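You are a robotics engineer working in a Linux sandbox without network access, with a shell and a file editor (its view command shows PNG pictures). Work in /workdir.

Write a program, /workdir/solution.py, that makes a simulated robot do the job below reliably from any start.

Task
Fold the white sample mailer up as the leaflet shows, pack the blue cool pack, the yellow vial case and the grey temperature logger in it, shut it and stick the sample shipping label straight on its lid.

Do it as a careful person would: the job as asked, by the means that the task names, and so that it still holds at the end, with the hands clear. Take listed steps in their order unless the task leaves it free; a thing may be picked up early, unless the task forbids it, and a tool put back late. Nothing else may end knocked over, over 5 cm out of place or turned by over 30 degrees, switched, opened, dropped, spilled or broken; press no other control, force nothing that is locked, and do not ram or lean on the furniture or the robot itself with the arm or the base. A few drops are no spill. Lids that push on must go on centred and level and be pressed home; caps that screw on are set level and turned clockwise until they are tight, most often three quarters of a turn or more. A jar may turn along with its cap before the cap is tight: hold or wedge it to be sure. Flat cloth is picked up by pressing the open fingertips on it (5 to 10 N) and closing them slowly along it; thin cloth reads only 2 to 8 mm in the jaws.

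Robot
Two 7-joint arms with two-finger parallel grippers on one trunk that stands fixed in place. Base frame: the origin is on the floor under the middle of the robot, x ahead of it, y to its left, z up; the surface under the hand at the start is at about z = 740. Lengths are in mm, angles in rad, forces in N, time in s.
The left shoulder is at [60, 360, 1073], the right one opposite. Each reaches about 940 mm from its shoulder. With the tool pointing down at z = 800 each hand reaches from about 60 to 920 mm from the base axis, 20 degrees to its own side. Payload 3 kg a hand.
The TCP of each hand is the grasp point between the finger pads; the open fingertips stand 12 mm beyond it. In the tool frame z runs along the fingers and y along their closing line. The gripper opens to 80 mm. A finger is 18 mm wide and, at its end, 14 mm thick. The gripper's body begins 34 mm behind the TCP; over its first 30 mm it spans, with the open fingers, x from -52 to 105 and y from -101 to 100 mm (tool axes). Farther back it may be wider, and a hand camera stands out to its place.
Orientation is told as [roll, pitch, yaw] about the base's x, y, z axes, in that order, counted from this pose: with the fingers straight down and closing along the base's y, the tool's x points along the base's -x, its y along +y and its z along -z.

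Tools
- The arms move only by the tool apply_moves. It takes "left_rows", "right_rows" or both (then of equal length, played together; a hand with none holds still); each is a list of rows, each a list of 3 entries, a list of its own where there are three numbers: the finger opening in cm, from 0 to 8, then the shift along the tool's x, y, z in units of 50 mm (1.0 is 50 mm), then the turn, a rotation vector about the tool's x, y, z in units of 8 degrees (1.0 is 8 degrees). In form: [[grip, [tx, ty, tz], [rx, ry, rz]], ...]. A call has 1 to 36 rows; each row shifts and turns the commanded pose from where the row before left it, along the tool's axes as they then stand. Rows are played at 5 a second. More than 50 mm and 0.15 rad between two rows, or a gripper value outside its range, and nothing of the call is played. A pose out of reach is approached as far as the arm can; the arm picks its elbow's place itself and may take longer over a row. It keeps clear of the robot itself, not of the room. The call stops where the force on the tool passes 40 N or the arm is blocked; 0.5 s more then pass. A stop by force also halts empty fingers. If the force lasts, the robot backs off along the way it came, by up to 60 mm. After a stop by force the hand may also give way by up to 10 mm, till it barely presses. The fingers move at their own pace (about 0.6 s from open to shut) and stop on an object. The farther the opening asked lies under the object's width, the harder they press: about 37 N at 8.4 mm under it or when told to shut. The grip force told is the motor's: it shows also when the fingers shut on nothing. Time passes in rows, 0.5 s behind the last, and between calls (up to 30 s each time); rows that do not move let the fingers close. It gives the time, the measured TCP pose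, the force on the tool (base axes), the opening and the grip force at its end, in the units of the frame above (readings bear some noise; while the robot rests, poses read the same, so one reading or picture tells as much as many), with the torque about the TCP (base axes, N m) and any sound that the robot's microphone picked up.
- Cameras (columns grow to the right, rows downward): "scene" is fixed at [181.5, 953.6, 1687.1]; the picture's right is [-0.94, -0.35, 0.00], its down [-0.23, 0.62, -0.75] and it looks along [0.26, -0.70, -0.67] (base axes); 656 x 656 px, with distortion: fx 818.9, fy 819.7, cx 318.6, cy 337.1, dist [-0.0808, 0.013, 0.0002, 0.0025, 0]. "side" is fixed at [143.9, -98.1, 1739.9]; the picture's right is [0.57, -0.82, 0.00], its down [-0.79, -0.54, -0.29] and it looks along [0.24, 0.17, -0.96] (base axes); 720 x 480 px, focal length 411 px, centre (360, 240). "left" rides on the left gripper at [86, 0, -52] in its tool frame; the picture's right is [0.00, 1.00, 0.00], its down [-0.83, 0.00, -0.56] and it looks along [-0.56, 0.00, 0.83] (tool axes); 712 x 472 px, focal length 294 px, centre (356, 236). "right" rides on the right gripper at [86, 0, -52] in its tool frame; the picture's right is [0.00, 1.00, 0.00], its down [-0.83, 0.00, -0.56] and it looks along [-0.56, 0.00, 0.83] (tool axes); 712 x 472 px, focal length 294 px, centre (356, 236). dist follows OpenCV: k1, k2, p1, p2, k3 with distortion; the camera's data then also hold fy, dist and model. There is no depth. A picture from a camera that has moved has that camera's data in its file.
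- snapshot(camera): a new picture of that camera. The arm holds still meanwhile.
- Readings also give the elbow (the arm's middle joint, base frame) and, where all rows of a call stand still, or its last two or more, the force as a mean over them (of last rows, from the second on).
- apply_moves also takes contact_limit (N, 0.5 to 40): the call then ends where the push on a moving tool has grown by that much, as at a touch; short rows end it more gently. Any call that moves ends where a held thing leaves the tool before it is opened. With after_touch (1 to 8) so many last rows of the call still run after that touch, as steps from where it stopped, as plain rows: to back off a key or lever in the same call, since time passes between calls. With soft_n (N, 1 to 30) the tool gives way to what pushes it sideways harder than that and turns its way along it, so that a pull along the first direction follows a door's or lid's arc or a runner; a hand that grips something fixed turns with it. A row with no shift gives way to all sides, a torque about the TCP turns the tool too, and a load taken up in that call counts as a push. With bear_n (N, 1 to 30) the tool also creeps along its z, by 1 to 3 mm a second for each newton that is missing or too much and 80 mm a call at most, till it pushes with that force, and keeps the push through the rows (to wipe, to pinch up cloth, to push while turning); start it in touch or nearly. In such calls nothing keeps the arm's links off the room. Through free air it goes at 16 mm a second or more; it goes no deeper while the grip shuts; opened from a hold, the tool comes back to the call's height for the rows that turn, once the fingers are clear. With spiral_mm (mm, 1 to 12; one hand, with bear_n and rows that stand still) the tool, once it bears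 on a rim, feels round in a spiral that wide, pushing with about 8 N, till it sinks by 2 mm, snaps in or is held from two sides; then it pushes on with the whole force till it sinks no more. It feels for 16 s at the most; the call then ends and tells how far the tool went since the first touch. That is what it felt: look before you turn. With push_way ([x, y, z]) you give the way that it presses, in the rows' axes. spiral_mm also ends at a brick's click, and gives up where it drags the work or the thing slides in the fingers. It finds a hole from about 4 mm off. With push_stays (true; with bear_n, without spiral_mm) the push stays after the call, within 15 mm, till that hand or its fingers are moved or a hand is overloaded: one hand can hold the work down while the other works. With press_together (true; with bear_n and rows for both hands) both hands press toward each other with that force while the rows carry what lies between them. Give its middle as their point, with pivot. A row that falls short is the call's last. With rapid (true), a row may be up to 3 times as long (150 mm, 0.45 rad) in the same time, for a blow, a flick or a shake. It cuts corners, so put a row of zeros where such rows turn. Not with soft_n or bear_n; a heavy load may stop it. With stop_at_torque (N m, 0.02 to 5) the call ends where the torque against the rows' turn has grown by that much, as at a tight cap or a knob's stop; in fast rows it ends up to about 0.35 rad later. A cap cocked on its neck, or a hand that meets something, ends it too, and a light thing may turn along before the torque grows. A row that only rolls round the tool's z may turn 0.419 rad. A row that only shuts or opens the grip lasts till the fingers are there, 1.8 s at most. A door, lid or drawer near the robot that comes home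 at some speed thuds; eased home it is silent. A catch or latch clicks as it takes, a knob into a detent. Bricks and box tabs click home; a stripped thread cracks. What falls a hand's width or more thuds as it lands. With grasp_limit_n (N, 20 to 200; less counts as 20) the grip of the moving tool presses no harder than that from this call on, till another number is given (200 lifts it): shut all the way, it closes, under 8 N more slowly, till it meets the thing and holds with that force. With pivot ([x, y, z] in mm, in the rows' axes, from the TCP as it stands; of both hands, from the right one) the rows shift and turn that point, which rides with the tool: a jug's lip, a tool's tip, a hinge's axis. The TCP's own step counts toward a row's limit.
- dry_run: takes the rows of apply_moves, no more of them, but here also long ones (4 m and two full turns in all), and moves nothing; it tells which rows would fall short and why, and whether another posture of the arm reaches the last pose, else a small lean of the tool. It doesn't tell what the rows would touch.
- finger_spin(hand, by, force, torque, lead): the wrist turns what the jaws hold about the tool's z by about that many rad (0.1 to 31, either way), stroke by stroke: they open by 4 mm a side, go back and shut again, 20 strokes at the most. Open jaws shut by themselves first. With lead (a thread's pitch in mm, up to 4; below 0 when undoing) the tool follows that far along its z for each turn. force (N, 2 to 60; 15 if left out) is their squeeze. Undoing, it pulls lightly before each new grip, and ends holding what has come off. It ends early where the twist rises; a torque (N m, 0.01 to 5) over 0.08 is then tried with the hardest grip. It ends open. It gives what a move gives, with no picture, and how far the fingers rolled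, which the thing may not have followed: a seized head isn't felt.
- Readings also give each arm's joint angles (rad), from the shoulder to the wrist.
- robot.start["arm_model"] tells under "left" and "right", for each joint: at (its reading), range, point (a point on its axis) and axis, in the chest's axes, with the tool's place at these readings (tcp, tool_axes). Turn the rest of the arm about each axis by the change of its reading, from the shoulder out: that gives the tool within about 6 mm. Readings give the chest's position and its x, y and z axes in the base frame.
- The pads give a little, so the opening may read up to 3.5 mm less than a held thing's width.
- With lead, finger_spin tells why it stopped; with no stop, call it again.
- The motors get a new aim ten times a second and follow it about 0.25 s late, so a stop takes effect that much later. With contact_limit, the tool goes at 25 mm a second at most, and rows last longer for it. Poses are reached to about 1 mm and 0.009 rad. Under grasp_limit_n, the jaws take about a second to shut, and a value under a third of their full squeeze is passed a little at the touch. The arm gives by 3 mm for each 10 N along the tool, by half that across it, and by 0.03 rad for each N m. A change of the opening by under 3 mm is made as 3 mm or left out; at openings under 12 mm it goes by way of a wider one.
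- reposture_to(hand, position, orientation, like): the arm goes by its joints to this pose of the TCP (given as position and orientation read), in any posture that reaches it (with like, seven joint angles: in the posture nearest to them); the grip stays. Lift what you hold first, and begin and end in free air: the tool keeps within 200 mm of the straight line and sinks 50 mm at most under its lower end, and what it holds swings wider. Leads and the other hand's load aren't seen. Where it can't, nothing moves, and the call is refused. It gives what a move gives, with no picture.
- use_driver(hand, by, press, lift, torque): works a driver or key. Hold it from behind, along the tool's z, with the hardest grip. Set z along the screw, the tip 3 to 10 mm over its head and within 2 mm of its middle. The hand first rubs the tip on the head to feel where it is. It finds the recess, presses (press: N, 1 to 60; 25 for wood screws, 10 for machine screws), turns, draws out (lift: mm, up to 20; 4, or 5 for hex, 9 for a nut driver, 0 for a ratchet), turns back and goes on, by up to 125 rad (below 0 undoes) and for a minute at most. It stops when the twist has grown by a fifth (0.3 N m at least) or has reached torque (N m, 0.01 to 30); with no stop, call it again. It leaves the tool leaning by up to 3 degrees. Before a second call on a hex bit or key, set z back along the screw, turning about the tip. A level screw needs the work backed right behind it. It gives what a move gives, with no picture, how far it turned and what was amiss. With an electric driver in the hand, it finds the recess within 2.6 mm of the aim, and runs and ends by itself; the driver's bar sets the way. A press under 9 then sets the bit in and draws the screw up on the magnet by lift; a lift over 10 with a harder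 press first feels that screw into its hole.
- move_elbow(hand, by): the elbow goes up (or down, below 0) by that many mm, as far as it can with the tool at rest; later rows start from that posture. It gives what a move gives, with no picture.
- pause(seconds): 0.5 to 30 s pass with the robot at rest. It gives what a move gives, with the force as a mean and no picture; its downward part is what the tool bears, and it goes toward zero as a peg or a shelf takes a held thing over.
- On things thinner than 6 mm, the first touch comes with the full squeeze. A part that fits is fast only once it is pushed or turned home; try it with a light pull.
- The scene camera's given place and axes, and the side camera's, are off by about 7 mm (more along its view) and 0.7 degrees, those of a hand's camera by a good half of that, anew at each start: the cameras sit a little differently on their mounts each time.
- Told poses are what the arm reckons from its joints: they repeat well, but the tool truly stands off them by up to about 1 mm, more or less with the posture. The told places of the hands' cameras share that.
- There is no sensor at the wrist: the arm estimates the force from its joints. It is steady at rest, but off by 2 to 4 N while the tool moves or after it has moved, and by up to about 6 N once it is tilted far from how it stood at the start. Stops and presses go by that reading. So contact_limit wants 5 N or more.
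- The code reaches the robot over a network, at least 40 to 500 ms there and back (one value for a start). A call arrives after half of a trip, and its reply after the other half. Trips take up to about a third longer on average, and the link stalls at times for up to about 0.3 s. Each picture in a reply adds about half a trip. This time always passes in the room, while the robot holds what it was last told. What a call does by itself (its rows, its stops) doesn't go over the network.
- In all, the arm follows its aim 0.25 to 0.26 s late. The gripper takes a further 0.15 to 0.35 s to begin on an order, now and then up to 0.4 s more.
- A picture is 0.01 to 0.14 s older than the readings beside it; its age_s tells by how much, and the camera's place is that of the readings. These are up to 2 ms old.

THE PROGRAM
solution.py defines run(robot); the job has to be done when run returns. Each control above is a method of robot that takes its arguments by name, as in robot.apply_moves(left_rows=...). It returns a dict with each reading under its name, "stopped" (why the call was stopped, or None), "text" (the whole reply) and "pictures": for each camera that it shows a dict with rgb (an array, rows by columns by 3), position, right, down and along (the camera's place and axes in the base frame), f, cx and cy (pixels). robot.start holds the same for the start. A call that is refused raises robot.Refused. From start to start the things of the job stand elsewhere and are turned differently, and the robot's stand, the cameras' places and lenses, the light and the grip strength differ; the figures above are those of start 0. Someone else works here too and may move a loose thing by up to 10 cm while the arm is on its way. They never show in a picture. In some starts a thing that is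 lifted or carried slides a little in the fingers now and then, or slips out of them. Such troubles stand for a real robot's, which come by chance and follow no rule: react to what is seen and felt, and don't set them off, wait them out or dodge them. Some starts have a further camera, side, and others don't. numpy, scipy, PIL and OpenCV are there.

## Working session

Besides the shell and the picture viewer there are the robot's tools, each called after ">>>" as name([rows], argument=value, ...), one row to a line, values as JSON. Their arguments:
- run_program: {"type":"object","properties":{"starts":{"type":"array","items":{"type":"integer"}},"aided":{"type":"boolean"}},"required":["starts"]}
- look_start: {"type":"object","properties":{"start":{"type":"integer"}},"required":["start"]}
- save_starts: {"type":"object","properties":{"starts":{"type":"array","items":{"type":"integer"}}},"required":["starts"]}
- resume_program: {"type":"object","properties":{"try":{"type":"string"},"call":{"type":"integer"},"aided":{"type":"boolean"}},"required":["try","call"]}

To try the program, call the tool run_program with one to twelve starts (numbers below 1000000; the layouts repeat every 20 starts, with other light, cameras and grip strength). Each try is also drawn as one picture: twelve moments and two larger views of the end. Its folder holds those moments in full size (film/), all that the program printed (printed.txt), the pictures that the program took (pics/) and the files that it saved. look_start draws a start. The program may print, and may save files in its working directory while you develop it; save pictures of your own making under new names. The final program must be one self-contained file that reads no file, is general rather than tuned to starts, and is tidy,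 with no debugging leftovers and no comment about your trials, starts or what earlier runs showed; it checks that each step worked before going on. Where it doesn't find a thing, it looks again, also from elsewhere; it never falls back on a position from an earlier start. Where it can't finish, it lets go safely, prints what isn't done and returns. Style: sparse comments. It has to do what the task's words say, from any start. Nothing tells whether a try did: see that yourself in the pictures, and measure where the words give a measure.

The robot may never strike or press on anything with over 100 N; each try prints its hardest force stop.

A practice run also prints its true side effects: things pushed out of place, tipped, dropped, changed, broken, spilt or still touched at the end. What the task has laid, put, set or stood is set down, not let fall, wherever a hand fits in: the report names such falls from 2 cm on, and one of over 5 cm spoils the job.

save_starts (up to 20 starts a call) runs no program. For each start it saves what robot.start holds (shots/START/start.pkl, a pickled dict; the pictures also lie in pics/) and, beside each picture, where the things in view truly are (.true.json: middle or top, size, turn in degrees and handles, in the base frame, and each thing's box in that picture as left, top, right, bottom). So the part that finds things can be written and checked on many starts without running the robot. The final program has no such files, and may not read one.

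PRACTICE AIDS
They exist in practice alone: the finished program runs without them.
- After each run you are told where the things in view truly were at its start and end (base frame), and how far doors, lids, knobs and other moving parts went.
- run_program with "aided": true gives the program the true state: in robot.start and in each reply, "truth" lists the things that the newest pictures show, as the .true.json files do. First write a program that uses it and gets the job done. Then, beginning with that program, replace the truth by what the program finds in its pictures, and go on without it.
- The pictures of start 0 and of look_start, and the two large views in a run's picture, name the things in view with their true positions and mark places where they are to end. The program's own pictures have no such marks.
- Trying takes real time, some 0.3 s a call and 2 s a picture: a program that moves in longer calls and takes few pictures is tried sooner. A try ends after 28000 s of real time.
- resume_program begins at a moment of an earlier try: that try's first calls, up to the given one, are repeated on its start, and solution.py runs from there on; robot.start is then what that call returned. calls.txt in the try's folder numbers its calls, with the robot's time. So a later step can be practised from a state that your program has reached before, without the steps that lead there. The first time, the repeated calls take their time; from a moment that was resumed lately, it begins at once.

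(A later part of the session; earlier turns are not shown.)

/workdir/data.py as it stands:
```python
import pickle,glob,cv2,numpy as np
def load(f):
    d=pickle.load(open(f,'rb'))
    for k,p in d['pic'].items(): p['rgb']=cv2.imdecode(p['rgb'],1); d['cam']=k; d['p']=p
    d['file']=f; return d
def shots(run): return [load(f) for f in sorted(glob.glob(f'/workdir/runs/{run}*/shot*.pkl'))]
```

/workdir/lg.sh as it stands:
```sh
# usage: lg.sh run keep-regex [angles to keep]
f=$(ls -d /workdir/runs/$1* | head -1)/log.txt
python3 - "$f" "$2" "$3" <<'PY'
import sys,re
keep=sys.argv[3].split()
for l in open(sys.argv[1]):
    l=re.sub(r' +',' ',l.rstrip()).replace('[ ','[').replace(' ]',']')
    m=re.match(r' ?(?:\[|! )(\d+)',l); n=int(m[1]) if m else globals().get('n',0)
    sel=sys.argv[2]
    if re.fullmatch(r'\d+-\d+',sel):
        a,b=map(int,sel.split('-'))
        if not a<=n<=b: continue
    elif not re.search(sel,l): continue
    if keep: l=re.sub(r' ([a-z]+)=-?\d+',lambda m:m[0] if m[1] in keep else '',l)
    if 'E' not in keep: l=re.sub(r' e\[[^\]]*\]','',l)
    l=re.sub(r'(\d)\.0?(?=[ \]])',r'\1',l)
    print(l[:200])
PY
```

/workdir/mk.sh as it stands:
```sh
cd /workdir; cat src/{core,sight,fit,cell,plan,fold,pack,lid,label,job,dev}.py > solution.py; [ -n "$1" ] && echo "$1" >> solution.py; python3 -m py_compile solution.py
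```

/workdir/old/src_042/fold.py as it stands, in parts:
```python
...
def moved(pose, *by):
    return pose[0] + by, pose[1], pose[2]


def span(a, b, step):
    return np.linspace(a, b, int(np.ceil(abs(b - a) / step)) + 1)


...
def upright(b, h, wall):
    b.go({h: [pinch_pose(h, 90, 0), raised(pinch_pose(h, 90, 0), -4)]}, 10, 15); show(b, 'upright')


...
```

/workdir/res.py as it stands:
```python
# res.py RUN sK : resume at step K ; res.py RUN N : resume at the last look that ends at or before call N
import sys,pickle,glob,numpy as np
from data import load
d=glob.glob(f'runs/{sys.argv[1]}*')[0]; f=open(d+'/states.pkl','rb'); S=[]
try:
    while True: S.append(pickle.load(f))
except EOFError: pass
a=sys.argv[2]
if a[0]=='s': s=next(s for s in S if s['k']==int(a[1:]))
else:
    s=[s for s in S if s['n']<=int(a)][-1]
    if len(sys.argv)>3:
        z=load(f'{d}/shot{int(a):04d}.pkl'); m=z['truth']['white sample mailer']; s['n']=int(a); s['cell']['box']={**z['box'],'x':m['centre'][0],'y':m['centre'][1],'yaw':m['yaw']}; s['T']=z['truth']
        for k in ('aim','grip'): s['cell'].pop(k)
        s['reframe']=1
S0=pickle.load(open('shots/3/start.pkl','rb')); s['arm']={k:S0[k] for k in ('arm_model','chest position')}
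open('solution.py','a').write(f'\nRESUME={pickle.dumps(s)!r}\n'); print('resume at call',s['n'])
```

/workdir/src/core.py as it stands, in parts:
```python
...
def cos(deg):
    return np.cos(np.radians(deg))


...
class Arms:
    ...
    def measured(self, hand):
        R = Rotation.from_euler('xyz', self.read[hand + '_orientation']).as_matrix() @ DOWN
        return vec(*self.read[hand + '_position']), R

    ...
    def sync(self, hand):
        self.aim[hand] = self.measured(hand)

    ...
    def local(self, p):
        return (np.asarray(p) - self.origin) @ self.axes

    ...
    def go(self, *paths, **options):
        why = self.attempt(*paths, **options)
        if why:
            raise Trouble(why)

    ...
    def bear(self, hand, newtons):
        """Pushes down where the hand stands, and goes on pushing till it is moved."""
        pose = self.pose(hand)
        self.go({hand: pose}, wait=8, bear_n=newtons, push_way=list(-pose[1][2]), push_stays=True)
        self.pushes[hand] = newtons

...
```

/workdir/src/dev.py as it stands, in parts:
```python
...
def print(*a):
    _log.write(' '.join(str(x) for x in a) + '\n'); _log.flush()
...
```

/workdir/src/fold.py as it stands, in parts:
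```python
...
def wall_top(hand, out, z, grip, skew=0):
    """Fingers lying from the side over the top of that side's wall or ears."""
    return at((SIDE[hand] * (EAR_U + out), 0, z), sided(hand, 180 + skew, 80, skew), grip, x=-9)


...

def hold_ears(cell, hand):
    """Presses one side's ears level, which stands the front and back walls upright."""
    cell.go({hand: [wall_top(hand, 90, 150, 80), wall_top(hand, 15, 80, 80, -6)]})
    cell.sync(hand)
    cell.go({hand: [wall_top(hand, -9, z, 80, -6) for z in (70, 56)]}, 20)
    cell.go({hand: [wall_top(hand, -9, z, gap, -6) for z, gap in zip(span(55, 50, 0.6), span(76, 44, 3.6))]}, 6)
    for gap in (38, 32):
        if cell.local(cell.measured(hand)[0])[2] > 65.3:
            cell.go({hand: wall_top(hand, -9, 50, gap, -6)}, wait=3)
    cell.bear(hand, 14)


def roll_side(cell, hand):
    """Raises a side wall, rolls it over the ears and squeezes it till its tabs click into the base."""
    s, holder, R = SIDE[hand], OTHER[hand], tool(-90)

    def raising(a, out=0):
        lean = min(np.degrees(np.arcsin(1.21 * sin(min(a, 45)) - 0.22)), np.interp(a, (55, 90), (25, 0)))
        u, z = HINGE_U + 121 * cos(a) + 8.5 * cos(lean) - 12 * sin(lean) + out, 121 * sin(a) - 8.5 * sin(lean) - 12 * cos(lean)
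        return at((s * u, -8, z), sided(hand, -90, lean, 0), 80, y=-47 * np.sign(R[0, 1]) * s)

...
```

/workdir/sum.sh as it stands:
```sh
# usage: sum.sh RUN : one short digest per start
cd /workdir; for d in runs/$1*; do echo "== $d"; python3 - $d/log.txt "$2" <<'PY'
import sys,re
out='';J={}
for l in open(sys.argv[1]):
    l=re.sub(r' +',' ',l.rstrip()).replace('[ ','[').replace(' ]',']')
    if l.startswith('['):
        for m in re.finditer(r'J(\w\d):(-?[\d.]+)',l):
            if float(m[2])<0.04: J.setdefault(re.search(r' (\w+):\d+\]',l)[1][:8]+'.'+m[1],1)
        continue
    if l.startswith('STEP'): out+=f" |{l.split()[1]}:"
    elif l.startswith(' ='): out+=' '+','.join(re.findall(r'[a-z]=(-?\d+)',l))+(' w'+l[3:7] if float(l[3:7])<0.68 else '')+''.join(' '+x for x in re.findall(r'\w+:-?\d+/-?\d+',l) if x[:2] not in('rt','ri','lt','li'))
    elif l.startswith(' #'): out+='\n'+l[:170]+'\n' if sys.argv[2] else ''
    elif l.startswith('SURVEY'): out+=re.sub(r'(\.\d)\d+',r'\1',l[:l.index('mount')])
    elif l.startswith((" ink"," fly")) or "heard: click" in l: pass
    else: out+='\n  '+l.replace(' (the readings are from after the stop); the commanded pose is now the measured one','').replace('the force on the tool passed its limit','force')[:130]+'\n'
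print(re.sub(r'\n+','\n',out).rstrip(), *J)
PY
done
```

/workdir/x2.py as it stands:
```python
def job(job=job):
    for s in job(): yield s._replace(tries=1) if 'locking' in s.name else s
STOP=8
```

```bash
cd /workdir; ./lg.sh 086_start103 "326-352" "fw bw row rwt riw lfe lbe" | cut -c1-170
```

```text
[327 roll_side:1177] r[279.3 -19.6 222.2] F[0 -1 -1] g80 | box [0.5 1 1] y0.2 t0 lbe=84 lfe=74 riw=1 rwt=1
[328 hold_ears:1151] l[-116.1 -1.5 91.6] F[-2 4 4] g80 | box [0.5 1 1] y0.2 t0 bw=68 fw=62 lbe=84 lfe=74
[329 hold_ears:1153] l[-91.8 -0.1 70] F[-1 2 9] g80 | box [0.5 1 2] y0.2 t0 bw=68 fw=62 lbe=85 lfe=74
[330 hold_ears:1154] l[-92.4 0.3 66.8] F[-3 2 17] g43 | box [0.5 1 1] y0.2 t0 bw=85 fw=79 lbe=87 lfe=69
[331 hold_ears:1157] l[-92.8 0.8 65.6] F[-3 2 13] g38 | box [0.5 1 1] y0.2 t0 bw=87 fw=79 lbe=88 lfe=70
[332 hold_ears:1157] l[-92.8 0.7 64.6] F[-3 3 11] g32 | box [0.5 1 1] y0.2 t0 bw=90 fw=79 lbe=88 lfe=70
[333 bear:335] l[-92.8 0.9 64.5] F[-3 4 14] g31 | box [0.5 1 1] y0.2 t0 bw=90 fw=79 lbe=88 lfe=70
[334 roll_side:1181] l[-92.7 0.8 64.6] F[-3 3 14] g31 r[286.4 -7.7 124.8] F[1 -1 0] g80 | box [0.5 1 1] y0.2 t0 bw=90 fw=79 lbe=88 lfe=70 riw=1
[335 roll_side:1183] l[-92.7 0.8 64.6] F[-3 3 14] g31 r[268.7 -8.8 35.9] F[0 -1 -1] g80 | box [0.5 1 2] y0.2 t0 bw=90 fw=79 lbe=88 lfe=70 riw=1
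[336 roll_side:1184] l[-92.7 0.7 64.5] F[-3 4 13] g31 r[149.4 -8 120.9] F[1 0 -1] g80 | box [0.5 1 2] y0.2 t0 lbe=88 lfe=70 riw=5 row=85 rwt=6
[337 roll_side:1185] l[-91.8 1.6 64.4] F[-3 4 14] g31 r[104.4 -7.9 46.2] F[-2 -1 4] g80 | box [0.5 1 1] y0.2 t0 lbe=90 lfe=71 riw=74 row=90 rwt=69
[338 roll_side:1187] l[-91.5 1.1 64.4] F[-3 3 13] g31 r[81.7 -8.1 45.2] F[2 0 0] g32 | box [2.5 1 1] y0.2 t0 lbe=88 lfe=70 riw=79 row=89 rwt=65
[339 roll_side:1190] l[-91.5 1.1 64.4] F[-3 3 13] g31 r[79.7 -8.4 30.5] F[0 -1 2] g36 | box [2.5 1 1] y0.2 t0 lbe=88 lfe=70 riw=84 row=88 rwt=66
[340 roll_side:1190] l[-91.6 1.2 64.4] F[-2 4 15] g31 r[85 -8.5 31.7] F[-2 -2 0] g24 | box [1.5 1 2] y0.2 t0 lbe=89 lfe=70 riw=98 row=89 rwt=64
[341 roll_side:1190] l[-92 1.2 64] F[-2 4 14] g31 r[91 -8.9 33.7] F[-5 -1 -2] g9 | box [2.5 1 3] y0.2 t1 lbe=89 lfe=70 riw=115 row=90 rwt=65
[342 roll_side:1190] l[-91.8 1.1 64] F[-4 4 13] g31 r[92 -8.2 30.2] F[-3 -3 5] g9 | box [2.5 1 1] y0.2 t0 lbe=86 lfe=68 riw=114 row=90 rwt=66
[343 roll_side:1190] l[-91.8 1.1 63.9] F[-4 5 14] g31 r[92 -8.2 30.2] F[1 -7 19] g9 | box [2.5 1 1] y0.2 t0 lbe=86 lfe=68 riw=114 row=90 rwt=66
[344 roll_side:1190] l[-91.8 0.8 63.9] F[-4 1 14] g31 r[91.9 -8.1 30.4] F[-2 0 -2] g18 | box [2.5 1 1] y0.2 t0 lbe=86 lfe=68 riw=112 row=90 rwt=61
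[345 roll_side:1190] l[-92 0.9 63.8] F[-4 5 13] g31 r[89.9 -7.6 28.6] F[2 -8 25] g18 | box [2.5 1 1] y0.2 t0 lbe=86 lfe=68 riw=100 row=90 rwt=72
[346 roll_side:1190] l[-92 0.5 64] F[-3 0 14] g31 r[92.5 -8.3 33.6] F[0 0 -3] g9 | box [3.5 1 4] y0.2 t1 lbe=84 lfe=69 riw=112 row=90 rwt=68
[347 roll_side:1190] l[-91.3 0.7 63.9] F[-1 1 13] g31 r[93.1 -8.3 29] F[4 -3 5] g9 | box [3.5 1 1] y0.2 t0 lbe=83 lfe=68 riw=111 row=90 rwt=69
[348 roll_side:1190] l[-91.5 0.8 63.9] F[-2 1 15] g31 r[93 -8.2 29] F[7 -8 19] g9 | box [3.5 1 1] y0.2 t0 lbe=82 lfe=68 riw=111 row=90 rwt=69
[349 roll_side:1190] l[-91.9 0.7 64] F[-1 2 13] g32 r[92.8 -7.7 29.4] F[-1 1 2] g18 | box [3.5 1 1] y0.2 t0 lbe=81 lfe=67 riw=107 row=90 rwt=66
[350 roll_side:1190] l[-92 0.8 63.8] F[-3 1 15] g31 r[92.4 -7.5 28.6] F[6 -7 27] g18 | box [3.5 1 1] y0.2 t0 lbe=81 lfe=67 riw=101 row=90 rwt=72
[351 roll_side:1190] l[-92.2 0.8 63.7] F[-4 0 14] g31 r[92.5 -8.5 33.6] F[-1 1 -4] g9 | box [3.5 1 4] y0.2 t1 lbe=82 lfe=68 riw=112 row=90 rwt=68
[352 roll_side:1190] l[-91.5 0.7 63.8] F[-2 3 13] g31 r[93.5 -7.8 29.2] F[3 -2 4] g9 | box [3.5 1 1] y0.2 t0 lbe=81 lfe=67 riw=112 row=90 rwt=68
```

```bash
cd /workdir; python3 - <<'E'
s=open('src/fold.py').read()
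i,j=s.index('def hold_ears('),s.index('def roll_side(')
s=s[:i]+'''def hold_ears(cell, hand):
    """Presses one side's ears level and draws them together, which stands the front and back walls upright."""
    def pressing(z, gap):
        return moved(wall_top(hand, -9, z, gap, -6), 0, off * np.clip((gap - 44) / 36, 0, 1), 0)

    off = 33 * (cos(cell.box['back']) - cos(cell.box['front']))
    cell.go({hand: [wall_top(hand, 90, 150, 80), wall_top(hand, 15, 80, 80, -6)]})
    cell.sync(hand)
    cell.go({hand: [pressing(70, 80), pressing(56, 80)]}, 20)
    cell.go({hand: [pressing(z, gap) for z, gap in zip(span(55, 50, 0.6), span(76, 44, 3.6))]}, 6)
    if cell.local(cell.measured(hand)[0])[2] > 65.3:
        cell.go({hand: pressing(50, 38)}, wait=3)
    cell.bear(hand, 14)


'''+s[j:]
open('src/fold.py','w').write(s)
E
bash mk.sh "$(cat x2.py)"; python3 res.py 084_start103 s7
```

```text
resume at call 326
```

>>> resume_program(try="084_start103", call=326, aided=true)

```text
start 103: the program ran to its end; ended at 888 s after 29 calls; force stops 0; side effects: none; picture: runs/087_start103/film.png
truly, at the start (base frame, mm): white sample mailer middle [574.0, -62.0, 741.0], turned -72.0 degrees; blue cool pack middle [537.0, 258.0, 748.0], turned -130.0 degrees; white sample mailer inside top [578.0, -61.0, 743.0], turned -72.0 degrees; yellow vial case middle [781.0, 265.0, 749.0], turned 170.0 degrees; grey temperature logger middle [543.0, -330.0, 748.0], turned -169.0 degrees; sample shipping label middle [709.0, -341.0, 815.0], turned -67.0 degrees; white sample mailer left inner wall middle [515.0, 115.0, 741.0], turned to 0.0 degrees (shut 90.0, open 0.0); label feeder middle [748.0, -325.0, 777.0], turned -67.0 degrees; white sample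 mailer left wall top middle [525.0, 85.0, 741.0], turned to 0.0 degrees (shut 90.0, open 0.0); white sample mailer left outer wall middle [536.0, 54.0, 741.0], turned to -0.0 degrees (shut 90.0, open 0.0); white sample mailer left back ear middle [618.0, 74.0, 741.0], turned to 0.0 degrees (shut 90.0, open 0.0); white sample mailer right inner wall middle [633.0, -239.0, 741.0], turned to 0.0 degrees (shut 90.0, open 0.0); white sample mailer left front ear middle [458.0, 20.0, 741.0], turned to -0.0 degrees (shut 90.0, open 0.0); white sample mailer right wall top middle [623.0, -209.0, 741.0], turned to 0.0 degrees (shut 90.0, open 0.0); white sample mailer right front ear middle [531.0, -197.0, 741.0], turned to -0.0 degrees (shut 90.0, open 0.0); white sample mailer right outer wall middle [613.0, -178.0, 741.0], turned to -0.0 degrees (shut 90.0, open 0.0)
truly, at the end (base frame, mm): white sample mailer middle [547.0, 60.0, 741.0], turned -91.0 degrees; blue cool pack middle [534.0, 378.0, 748.0], turned -130.0 degrees; white sample mailer inside top [551.0, 60.0, 743.0], turned -91.0 degrees; yellow vial case middle [775.0, 300.0, 749.0], turned 170.0 degrees; grey temperature logger middle [543.0, -330.0, 748.0], turned -169.0 degrees; sample shipping label middle [709.0, -341.0, 815.0], turned -67.0 degrees; white sample mailer right lid wing middle [605.0, -44.0, 855.0], turned to 0.0 degrees (shut 90.0, open 0.0); white sample mailer left lid wing middle [607.0, 163.0, 855.0], turned to 1.2 degrees (shut 90.0, open 0.0); white sample mailer right wall top middle [546.0, -30.0, 799.0], turned to 90.6 degrees (shut 90.0, open 0.0); white sample mailer tuck flap middle [608.0, 59.0, 935.0], turned to -0.0 degrees (shut 90.0, open 0.0); white sample mailer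 left front ear middle [513.0, 160.0, 770.0], turned to 67.3 degrees (shut 90.0, open 0.0); white sample mailer right outer wall middle [545.0, -33.0, 771.0], turned to 89.5 degrees (shut 90.0, open 0.0); white sample mailer right front ear middle [513.0, -29.0, 770.0], turned to 89.5 degrees (shut 90.0, open 0.0); white sample mailer lid middle [606.0, 60.0, 854.0], turned to -0.3 degrees (shut 90.0, open 0.0); white sample mailer right inner wall middle [546.0, -26.0, 771.0], turned to 88.7 degrees (shut 90.0, open 0.0); white sample mailer left back ear middle [580.0, 152.0, 770.0], turned to 84.6 degrees (shut 90.0, open 0.0)
truly, parts that move: white sample mailer left inner wall turns from 90 (shut) to 0 (open) degrees: 0 at the start, 0 to 0.8 on the way, 0.8 at the end; white sample mailer left wall top turns from 90 (shut) to 0 (open) degrees: 0 at the start, 0 to 1.1 on the way, 1.1 at the end; white sample mailer left outer wall turns from 90 (shut) to 0 (open) degrees: -0 at the start, -0 to 0.9 on the way, 0.8 at the end; white sample mailer left back ear turns from 90 (shut) to 0 (open) degrees: 0 at the start, 0 to 88.5 on the way, 84.6 at the end; white sample mailer right inner wall turns from 90 (shut) to 0 (open) degrees: 0 at the start, 0 to 107.2 on the way, 88.7 at the end; white sample mailer left front ear turns from 90 (shut) to 0 (open) degrees: -0 at the start, -0 to 73.6 on the way, 67.3 at the end; white sample mailer right wall top turns from 90 (shut) to 0 (open) degrees: 0 at the start, 0 to 97.8 on the way, 90.6 at the end; white sample mailer right front ear turns from 90 (shut) to 0 (open) degrees: -0 at the start, -0 to 90.2 on the way, 89.5 at the end
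DONE
```

```bash
cd /workdir; ./lg.sh 087_start103 "326-346" "fw bw row rwt riw lfe lbe" | cut -c1-170; grep " = " runs/084_start103/log.txt | sed -n 9,13p;  python3 - <<'E'
import pickle
f=open('/workdir/runs/087_start103/states.pkl','rb'); s=pickle.load(f); print({k:round(v) for k,v in s['cell']['box'].items()})
E
```

```text
[327 roll_side:1180] r[279.3 -19.6 222.2] F[0 -1 -1] g80 | box [0.5 1 1] y0.2 t0 lbe=84 lfe=74 riw=1 rwt=1
[328 hold_ears:1155] l[-116.1 -1.5 91.6] F[-2 4 4] g80 | box [0.5 1 1] y0.2 t0 bw=68 fw=62 lbe=84 lfe=74
[329 hold_ears:1157] l[-91.5 -2.7 69.8] F[-1 2 10] g80 | box [0.5 1 2] y0.2 t0 bw=68 fw=62 lbe=85 lfe=74
[330 hold_ears:1158] l[-91.7 -0 66.5] F[-1 2 16] g43 | box [0.5 1 2] y0.2 t0 bw=83 fw=82 lbe=88 lfe=70
[331 hold_ears:1160] l[-91.9 0.3 65.8] F[-4 1 14] g38 | box [0.5 1 1] y0.2 t0 bw=85 fw=84 lbe=88 lfe=70
[332 bear:335] l[-91.8 0.3 65.7] F[-3 1 14] g38 | box [0.5 1 1] y0.2 t0 bw=85 fw=84 lbe=88 lfe=70
[333 roll_side:1184] l[-91.8 0.2 65.8] F[-2 2 13] g38 r[287.1 -7.5 124.8] F[0 0 -2] g80 | box [0.5 1 1] y0.2 t0 bw=85 fw=84 lbe=88 lfe=70 riw=1
[334 roll_side:1186] l[-91.8 0.2 65.8] F[-2 1 14] g38 r[267.6 -8.7 35.3] F[0 -1 0] g80 | box [0.5 1 2] y0.2 t0 bw=85 fw=84 lbe=88 lfe=70 riw=1 rwt=1
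[335 roll_side:1187] l[-92.2 0.1 65.6] F[-3 2 13] g38 r[149.2 -8.6 121.9] F[1 -1 -1] g80 | box [0.5 1 2] y0.2 t1 lbe=88 lfe=69 riw=5 row=85 rwt=6
[336 roll_side:1188] l[-91.8 0.5 65.4] F[-3 2 13] g38 r[103.8 -9.8 46.5] F[-2 0 3] g80 | box [0.5 1 1] y0.2 t0 lbe=88 lfe=70 riw=49 row=90 rwt=90
[337 roll_side:1190] l[-91.9 0.4 65.1] F[-3 2 13] g38 r[80.4 -9.4 46.6] F[1 0 2] g32 | box [1.5 2 1] y0.2 t0 lbe=86 lfe=68 riw=46 row=90 rwt=93
[338 roll_side:1193] l[-91.9 0.5 65.1] F[-2 2 13] g38 r[78.6 -9.4 31.8] F[0 0 3] g36 | box [1.5 2 1] y0.2 t0 lbe=86 lfe=68 riw=52 row=89 rwt=96
[339 roll_side:1193] l[-91.7 0.6 64.6] F[-3 3 13] g38 r[83.2 -9.8 32.8] F[-4 0 -2] g24 | box [0.4 3 2] y-0.8 t0 lbe=88 lfe=68 riw=62 row=89 rwt=98
[340 roll_side:1193] l[-91.2 0.8 64.6] F[-2 3 13] g38 r[90.7 -9.1 35.4] F[0 -1 2] g9 | box [1.4 3 1] y-0.8 t0 lbe=86 lfe=66 riw=107 row=90 rwt=73
[341 roll_side:1193] l[-91.2 0.8 64.6] F[-3 3 15] g38 r[90.6 -9.1 35.3] F[3 -6 18] g9 | box [1.4 3 1] y-0.8 t0 lbe=86 lfe=66 riw=107 row=90 rwt=73
[342 roll_side:1193] l[-91.3 0.8 64.6] F[-2 4 14] g38 r[90.6 -9 35.3] F[4 -10 29] g9 | box [1.4 3 1] y-0.8 t0 lbe=86 lfe=66 riw=107 row=90 rwt=73
[343 roll_side:1193] l[-91.5 0.8 64.5] F[-3 2 13] g38 r[90.7 -8.9 35.4] F[0 -1 -2] g18 | box [1.4 3 2] y-0.8 t0 lbe=86 lfe=65 riw=102 row=90 rwt=77
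 ! 344 heard: click, click
[344 roll_side:1193] l[-91.6 0.9 64.4] F[-2 3 14] g38 r[90.3 -8.3 26.6] F[0 -5 20] g18 | box [1.4 3 1] y-0.8 t0 lbe=86 lfe=65 riw=89 row=90 rwt=91
[345 roll_side:1197] l[-91.6 1 64.3] F[-3 3 15] g37 r[91.3 -9 35.3] F[0 0 -1] g30 | box [1.4 3 2] y-0.8 t0 lbe=86 lfe=64 riw=89 row=90 rwt=91
[346 roll_side:1198] l[-91.8 1 64.2] F[-3 2 14] g37 r[279.1 -19.4 223.4] F[0 -1 -1] g80 | box [1.4 3 1] y-0.8 t0 bw=88 fw=88 lbe=85 lfe=64
  = 0.77 [519.5  55.3 -87.2] rw=10 err [0.4 1.5] 0.2 
  = 0.78 [542.1  65.2 -89.9] f=62 err [1.2 0.9] -0.1 
  = 0.79 [544.2  62.3 -90.1] rw=16 err [0.3 0.8] 0.1 
  = 0.77 [543.   61.5 -90.2] rw=27 err [0.5 1. ] 0.2 
  = 0.76 [546.2  58.9 -90.9] f=77 b=79 rw=47 rt=91 ri=16 err [0.9 0.8] -0.1 lfe:75/67 rt:91/42 ri:16/66
{'x': 543, 'y': 61, 'yaw': -90, 'front': 62, 'back': 68, 'lid': 0, 'tuck': 0, 'right front ear': 84, 'right back ear': 86, 'right wall': 27, 'right top': 0, 'right inner': 0, 'right wing': 0, 'left front ear': 75, 'left back ear': 85, 'left wall': 2, 'left top': 0, 'left inner': 0, 'left wing': 1}
```

```bash
cd /workdir; bash mk.sh; python3 res.py 087_start103 999
```

```text
resume at call 355
```

>>> resume_program(try="087_start103", call=355, aided=true)

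```text
start 103: the program ran to its end; ended at 1622 s after 316 calls; force stops 0; side effects: none; picture: runs/088_start103/film.png
truly, at the start (base frame, mm): white sample mailer middle [574.0, -62.0, 741.0], turned -72.0 degrees; blue cool pack middle [537.0, 258.0, 748.0], turned -130.0 degrees; white sample mailer inside top [578.0, -61.0, 743.0], turned -72.0 degrees; yellow vial case middle [781.0, 265.0, 749.0], turned 170.0 degrees; grey temperature logger middle [543.0, -330.0, 748.0], turned -169.0 degrees; sample shipping label middle [709.0, -341.0, 815.0], turned -67.0 degrees; white sample mailer left inner wall middle [515.0, 115.0, 741.0], turned to 0.0 degrees (shut 90.0, open 0.0); label feeder middle [748.0, -325.0, 777.0], turned -67.0 degrees; white sample mailer left wall top middle [525.0, 85.0, 741.0], turned to 0.0 degrees (shut 90.0, open 0.0); white sample mailer left outer wall middle [536.0, 54.0, 741.0], turned to -0.0 degrees (shut 90.0, open 0.0); white sample mailer left back ear middle [618.0, 74.0, 741.0], turned to 0.0 degrees (shut 90.0, open 0.0); white sample mailer right inner wall middle [633.0, -239.0, 741.0], turned to 0.0 degrees (shut 90.0, open 0.0); white sample mailer left front ear middle [458.0, 20.0, 741.0], turned to -0.0 degrees (shut 90.0, open 0.0); white sample mailer right wall top middle [623.0, -209.0, 741.0], turned to 0.0 degrees (shut 90.0, open 0.0); white sample mailer right front ear middle [531.0, -197.0, 741.0], turned to -0.0 degrees (shut 90.0, open 0.0); white sample mailer right outer wall middle [613.0, -178.0, 741.0], turned to -0.0 degrees (shut 90.0, open 0.0)
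truly, at the end (base frame, mm): white sample mailer middle [551.0, 60.0, 741.0], turned -93.0 degrees; white sample mailer inside top [555.0, 60.0, 743.0], turned -93.0 degrees; yellow vial case middle [545.0, 10.0, 752.0], turned 178.0 degrees; grey temperature logger middle [551.0, 59.0, 751.0], turned 177.0 degrees; sample shipping label middle [545.0, 37.0, 799.0], turned -98.0 degrees; white sample mailer left wall top middle [555.0, 150.0, 800.0], turned to 89.3 degrees (shut 90.0, open 0.0); white sample mailer right wall top middle [547.0, -30.0, 800.0], turned to 90.4 degrees (shut 90.0, open 0.0); white sample mailer left lid wing middle [555.0, 138.0, 776.0], turned to 100.0 degrees (shut 90.0, open 0.0); white sample mailer right lid wing middle [548.0, -20.0, 776.0], turned to 94.8 degrees (shut 90.0, open 0.0); white sample mailer left outer wall middle [555.0, 153.0, 771.0], turned to 89.5 degrees (shut 90.0, open 0.0); white sample mailer left front ear middle [523.0, 151.0, 769.0], turned to 89.5 degrees (shut 90.0, open 0.0); white sample mailer right outer wall middle [547.0, -34.0, 771.0], turned to 89.5 degrees (shut 90.0, open 0.0); white sample mailer left inner wall middle [555.0, 146.0, 771.0], turned to 90.0 degrees (shut 90.0, open 0.0); white sample mailer right front ear middle [515.0, -29.0, 769.0], turned to 89.5 degrees (shut 90.0, open 0.0); white sample mailer right inner wall middle [547.0, -27.0, 771.0], turned to 88.9 degrees (shut 90.0, open 0.0); white sample mailer left back ear middle [586.0, 148.0, 769.0], turned to 89.5 degrees (shut 90.0, open 0.0)
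truly, parts that move: white sample mailer left inner wall turns from 90 (shut) to 0 (open) degrees: 0 at the start, 0 to 106.3 on the way, 90 at the end; white sample mailer left wall top turns from 90 (shut) to 0 (open) degrees: 0 at the start, 0 to 98.7 on the way, 89.3 at the end; white sample mailer left outer wall turns from 90 (shut) to 0 (open) degrees: -0 at the start, -0 to 90.4 on the way, 89.5 at the end; white sample mailer left back ear turns from 90 (shut) to 0 (open) degrees: 0 at the start, 0 to 90 on the way, 89.5 at the end; white sample mailer right inner wall turns from 90 (shut) to 0 (open) degrees: 0 at the start, 0 to 107.2 on the way, 88.9 at the end; white sample mailer left front ear turns from 90 (shut) to 0 (open) degrees: -0 at the start, -0 to 90 on the way, 89.5 at the end; white sample mailer right wall top turns from 90 (shut) to 0 (open) degrees: 0 at the start, 0 to 97.8 on the way, 90.4 at the end; white sample mailer right front ear turns from 90 (shut) to 0 (open) degrees: -0 at the start, -0 to 90.2 on the way, 89.5 at the end
DONE
```

```bash
cd /workdir; bash sum.sh 088 1
```

```text
== runs/088_start103
 |7: |8: 9 26 lfe:75/84 |9:
   ! 405 stopped in row 5 (left hand): the held thing left the tool; the commanded pose is now the measured one
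 91,90,90,89,88 lfe:75/90 |10:
  packing the cool pack: the cool pack is not where it was
  lfe:75/90  lfe:75/90
 # after cool pack: [-44.1 -1.5 11.] y-91 t0 vial case: [-243.4 214.4 9.] y-97 t0 logger: [396.8 12.2 8.] y-76 t0 label: [400. 178.5 75.] y26 t0
 |11:  lfe:75/90
 # after cool pack: [-44.2 -1.4 11.] y-91 t0 vial case: [46.8 -0.3 12.] y-89 t0 logger: [396.7 11.9 8.] y-76 t0 label: [400. 178.2 75.] y26 t0
 |12: 
 # after cool pack: [-43.8 -1.7 11.] y-91 t0 vial case: [52.2 -1.1 12.] y-89 t0 logger: [3.1 1.6 11.] y-90 t0 label: [400.1 178.5 75.] y26 t0
 |13: 0,96 |14: 2,98,50 |15: 92,88 lfe:75/90 |16: 91 lfe:75/90
 # after cool pack: [-43.3 -1.8 11.] y-91 t0 vial case: [52.9 -2.1 12.] y-89 t0 logger: [3.7 0.5 11.] y-90 t0 label: [25. -4.5 59.] y-5 t2
 |17: 91 lfe:75/90
 # after cool pack: [-41.6 -4.1 11.] y-91 t0 vial case: [52.5 -2.9 12.] y-89 t0 logger: [3.2 0.9 11.] y-90 t0 label: [25.5 -4.1 59.] y-5 t2
  DONE
```

```bash
cd /workdir; grep -n "STEP 16" -A48 runs/088_start103/log.txt | sed -E 's/ [a-z]+=-?[0-9]+//g; s/ e\[[^]]*\]//g; s/ +/ /g' | cut -c1-200; cat src/label.py | sed -n 14,80p
```

```text
214:STEP 16 laying the label on the lid call 586
215-[587 peel_label:1490] l[-279.9 -20. 221.6] F[-1 0 1] g80 | box [2.1 1.2 1. ] y-0.1 t0 LAB[392.4 182.3 75. ] y26 t0 z[74. 76.]
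216-[588 peel_label:1492] r[ -1.1 -19.1 203.6] F[ 0 0 -1] g80 | box [-429.4 7.7 1. ] y-25.9 t0 LAB[ 0.8 0.6 75. ] y0 t0 z[74. 76.]
217- ink 0.37
218- ink 0.29
219-[590 fly:325] r[ -1.9 -19.8 279.7] F[-1 -1 -1] g80 | box [-429.8 10.7 1. ] y-26.3 t0 LAB[ 0.3 0.5 75. ] y-0 t0 z[74. 76.]
220- fly 591 r -1.1 1.1 1.0 2.0 -2.2 0.2 -0.5 -> -1.6 1.5 1.6 2.3 -1.7 0.8 -1.1 peel_label lay_label
221-[593 fly:330] r[ -0.7 -58. 110.5] F[-2 1 -2] g38 | box [-429.8 10.7 1. ] y-26.3 t0 LAB[ 0.3 0.5 75. ] y-0 t0 z[74. 76.]
222-[594 peel_label:1500] r[ 0.3 -31.8 85.4] F[ 0 -1 -3] g32 | box [-429.8 10.7 1. ] y-26.3 t0 LAB[ 0.3 0.5 75. ] y-0 t0 z[74. 76.]
223-[595 peel_label:1501] r[ 0.4 -33.7 86.2] F[-1 -3 -3] g15 | box [-429.8 10.7 1. ] y-26.3 t0 LAB[ 0.3 0.5 78. ] y-0 t1 z[75. 81.]
224-[596 peel_label:1503] r[ -0.3 -34. 96.4] F[3 7 4] g0 | box [-429.8 10.7 1. ] y-26.3 t0 LAB[ 0.6 3.7 84. ] y-0 t0 z[75. 94.]
225-[597 peel_label:1505] r[ 0.4 -48.9 101. ] F[ 0 0 -3] g0 | box [-429.8 10.7 1. ] y-26.3 t0 LAB[ 0.6 -11.6 87. ] y-0 t8 z[75. 98.]
226-[598 peel_label:1505] r[ 0.1 -63.1 123.6] F[-1 1 -4] g0 | box [-429.8 10.7 1. ] y-26.3 t0 LAB[ 0.7 -29. 98. ] y-0 t34 z[ 75. 121.]
227-[599 peel_label:1505] r[ -0.4 -63.1 169.3] F[ 1 -1 -4] g0 | box [-429.8 10.7 1. ] y-26.3 t0 LAB[ 0.1 -35.3 136. ] y-0 t50 z[105. 167.]
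228-[600 fly:325] r[420.4 126.1 279.3] F[-1 -1 -3] g0 | box [2.1 1.2 1. ] y-0.1 t0 LAB[409. 151.1 246. ] y26 t51 z[216. 277.]
229- fly 601 r 0.9 0.5 -0.0 2.2 -1.9 0.8 1.0 -> 0.6 -0.1 -0.0 2.5 -1.8 0.6 0.7 inspect_label lay_label
230-[603 fly:330] r[159.7 -31.9 141.2] F[ 0 -1 -4] g0 | box [2.1 1.2 1. ] y-0.1 t0 LAB[160.1 4.3 116. ] y-0 t36 z[ 93. 139.]
231-[604 inspect_label:1513] l[160.7 41.7 261.4] F[-1 1 2] g80 | box [2.1 1.2 1. ] y-0.1 t0 LAB[161.1 4.3 116. ] y-0 t37 z[ 92. 140.]
232-[606 lay_label:1533] l[-155.2 25. 171.6] F[0 1 2] g0 | box [2.1 1.2 1. ] y-0.1 t0 LAB[161.2 3.3 116. ] y-0 t37 z[ 92. 140.]
233-[607 lay_label:1533] l[-158. 25.3 163.6] F[2 1 3] g0 | box [2.1 1.2 1. ] y-0.1 t0 LAB[160.2 3.3 116. ] y-0 t37 z[ 92. 140.]
234-[609 lay_label:1536] r[ 20.1 -36.6 149. ] F[ 0 -1 -4] g0 | box [2.1 1.2 1. ] y-0.1 t0 LAB[ 21.2 0.2 123. ] y-1 t37 z[100. 147.]
235-[610 lay_label:1537] r[ 20. -40.3 85.9] F[ 0 0 -2] g0 | box [2.1 1.2 1. ] y-0.1 t0 LAB[21.1 1.2 72. ] y-1 t15 z[60. 84.]
236-[611 lay_label:1538] l[12. 21.6 87.4] F[0 2 2] g0 | box [2.1 1.2 1. ] y-0.1 t0 LAB[21.1 1.2 72. ] y-1 t15 z[60. 84.]
237-[612 lay_label:1539] l[11.5 22.4 76.8] F[0 2 6] g0 | box [2.1 1.2 1. ] y-0.1 t0 LAB[21.1 1.2 72. ] y-1 t19 z[59. 84.]
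238-[613 bear:335] l[11.9 22.7 74.9] F[-1 1 11] g0 | box [2.1 1.2 1. ] y-0.1 t0 LAB[21.1 1.2 72. ] y-1 t22 z[59. 84.]
239-[614 lay_label:1541] l[11.9 22.7 74.9] F[-1 1 11] g0 r[ 20.1 -40.2 88.4] F[ 0 -1 -3] g12 | box [2.1 1.2 1. ] y-0.1 t0 LAB[21.3 -1.8 70. ] y-1 t14 z[59. 81.]
240-[615 lay_label:1542] l[11.9 22.8 74.9] F[ 0 1 11] g0 r[ 19.2 -76.9 92.1] F[ 0 0 -2] g12 | box [2.1 1.2 1. ] y-0.1 t0 LAB[ 24.1 -37.7 72. ] y-6 t19 z[59. 85.]
241-[616 ease:347] l[10.7 21.9 95.6] F[ 0 2 -1] g0 | box [2.1 1.2 1. ] y-0.1 t0 LAB[ 24. -36.7 72. ] y-6 t19 z[59. 85.]
242-[617 lay_label:1544] l[-78.4 26.1 144.2] F[-1 2 2] g0 | box [2.1 1.2 1. ] y-0.1 t0 LAB[ 24. -36.7 72. ] y-6 t19 z[59. 86.]
243- ink 0.14
244- ink 0.00
245-[619 lay_label:1547] r[ 20.2 -77. 128.6] F[ 0 -2 -3] g0 | box [2.1 1.2 1. ] y-0.1 t0 LAB[ 24.2 -39.7 103. ] y-4 t37 z[ 78. 128.]
246-[620 lay_label:1536] r[ 20.2 -37. 149.1] F[ 0 -1 -2] g0 | box [2.1 1.2 1. ] y-0.1 t0 LAB[ 24.2 0.3 123. ] y-4 t37 z[ 98. 148.]
247-[621 lay_label:1537] r[ 19.5 -40.6 85.7] F[-1 -1 -2] g0 | box [2.1 1.2 1. ] y-0.1 t0 LAB[24.1 1.3 72. ] y-4 t14 z[60. 85.]
248-[622 lay_label:1538] l[12.1 16.9 86.5] F[-1 2 2] g0 | box [2.1 1.2 1. ] y-0.1 t0 LAB[24.1 1.3 73. ] y-4 t14 z[60. 85.]
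249-[623 lay_label:1539] l[12.4 18.4 77.1] F[0 2 8] g0 | box [2.1 1.2 1. ] y-0.1 t0 LAB[24.1 1.3 72. ] y-4 t20 z[59. 84.]
250-[624 bear:335] l[12.5 18.4 76.6] F[-1 1 11] g0 | box [2.1 1.2 1. ] y-0.1 t0 LAB[24.1 1.3 72. ] y-4 t19 z[59. 84.]
251-[625 lay_label:1541] l[12.4 18.4 75.1] F[-1 0 12] g0 r[ 20.1 -40.6 88.3] F[-1 0 -3] g12 | box [2.1 1.2 1. ] y-0.1 t0 LAB[24.2 -0.7 71. ] y-5 t11 z[59. 83.]
252-[626 lay_label:1542] l[12.4 18.4 75.2] F[-1 1 11] g0 r[ 19.5 -77.3 92.3] F[ 0 0 -2] g12 | box [2.1 1.2 1. ] y-0.1 t0 LAB[24.4 -3.7 59. ] y-5 t2 z[57. 61.]
253-[627 ease:347] l[11.6 17.7 96.1] F[0 3 1] g0 | box [2.1 1.2 1. ] y-0.1 t0 LAB[24.4 -3.7 59. ] y-5 t2 z[57. 61.]
254-[628 lay_label:1544] l[-79. 24.8 143.9] F[0 2 2] g0 | box [2.1 1.2 1. ] y-0.1 t0 LAB[24.4 -3.7 59. ] y-5 t2 z[57. 61.]
255- ink 0.28
256- ink 0.23
257-[630 lay_label:1549] r[200.9 -41.2 212.3] F[-1 -1 0] g12 | box [2.1 1.2 1. ] y-0.1 t0 LAB[24.4 -3.7 59. ] y-5 t2 z[57. 61.]
258-[631 both_sides:784] l[-138.9 -21.3 210.9] F[0 1 2] g80 r[139.9 -22.3 211.6] F[ 1 -1 -2] g80 | box [2.1 1.2 1. ] y-0.1 t0 LAB[24.4 -3.7 59. ] y-5 t2 z[57. 61.]
259- ink 0.24
260- ink 0.19
261- = 0.84 [547.7 60.7 -92.8] err [2.7 0.4] -0.2 lfe:75/90 vial case cool pack logger
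262- # after cool pack: [-43.3 -1.8 11. ] y-91 t0 vial case: [52.9 -2.1 12. ] y-89 t0 logger: [ 3.7 0.5 11. ] y-90 t0 label: [25. -4.5 59. ] y-5 t2
    return any(min(view.ink(placed(end, place)) for end in ends) > 0.07 for view in views)


def peel_label(cell):
    """Pinches the label's free end and draws it off the feeder, if it is still there."""
    def peeling(v, z, grip=0):
        return at((0, v, z), tool(0, 44, -90), grip)

    cell.travel({'left': aside('left', -90)}, 200)
    cell.frame(*spot(cell.feeder))
    cell.travel({'right': at((0, -20, 190), tool(-90), 80)}, 200)
    cell.sync('right')
    view = cell.snap('right')
    cell.feeder = locate(FEEDER, cell.feeder, [view], (105, 105), range(-30, 31, 6))[1]
    cell.frame(*spot(cell.feeder))
    if printed_on(spot(cell.feeder), 0, 75, [view]):
        cell.fly('right', peeling(-50, 102, 32), peeling(-23, 76), peeling(-55, 115))
        cell.sync('right')
        cell.go({'right': peeling(-23, 76, 32)}, 40)
        cell.attempt({'right': peeling(-24, 77, 15)}, wait=2)
        cell.laden = 'right'
        cell.attempt({'right': peeling(-28, 84)}, wait=4, grasp_limit_n=25)
        for v, z in ((-40, 92), (-55, 115), (-55, 160)):
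            cell.attempt({'right': peeling(v, z)}, 40)


def inspect_label(cell):
    """Shows the label to the left camera; gives a function that corrects a pose for how it hangs in the fingers."""
    shown = label_pose(160, -22, 135)
    cell.frame(*spot(cell.box))
    cell.fly('right', shown, label_pose(LABEL_U, -25, 100))
    cell.go({'left': [at((0, 40, 260), tool(120), 80), at((160, 40, 250), tool(90), 80)]})
    views, plane = [cell.snap('left')], (placed(shown[0] + HANGING, spot(cell.box)), cell.axes @ SAG)
    found = [refine(LABEL, dict(x=x, y=y, yaw=yaw, plane=plane), views, PLACE) for x in (0, -8, 8) for y in (0, -8, 8) for yaw in (0, -10, 10)]
    best = max(found, key=lambda state: merit(LABEL, state, views))
    if merit(LABEL, best, views) < 0.5:
        raise Trouble('the label is not in the hand')
    off = SAG @ vec(best['x'], best['y'], 0)
    return lambda pose: turned(pose, pose[0] + HANGING + off, SAG[:, 2], -best['yaw'], -off)


def lay_label(cell):
    """Lays the label's far end on the lid and pins it there, so that the glue lets go of the finger."""
    def laying(v, z, grip=0):
        return corrected(label_pose(LABEL_U, v, LID_TOP + z, grip))

    def pinning(u, v, z):
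        return foot((u, v, z), tool(-30, 55, 150), 0)

    peel_label(cell)
    corrected = inspect_label(cell)
    cell.go({'left': [at((-120, 20, 250), tool(180), 0), pinning(-150, 20, 150)]}, 150)
    cell.glance('left')
    for pin in (18, 12, 22):
        cell.go({'right': laying(-22, 80)}, 120, wait=3)
        cell.go({'right': [laying(*p) for p in ((-19, 46), (-20, 39), (-23, 29), (-25, 21), (-26, 16))]}, 30)
        cell.go({'left': [pinning(-30, pin, 90), pinning(LABEL_U, pin, 72)]}, 100)
        cell.go({'left': pinning(LABEL_U, pin, LID_TOP + 1)}, 12)
        cell.bear('left', 12)
        cell.go({'right': laying(-26, 19, 12)}, wait=3)
        cell.attempt({'right': [laying(v, z, 12) for v, z in ((-32, 20), (-42, 20), (-62, 23))]}, 12)
        cell.ease('left')
        cell.go({'left': pinning(-70, 20, 130)}, 100)
        if printed_on(spot(cell.box), LABEL_U, LID_TOP, [cell.snap('left')]):
            break
        cell.go({'right': laying(-62, 60)}, 60)
    cell.laden = None
```

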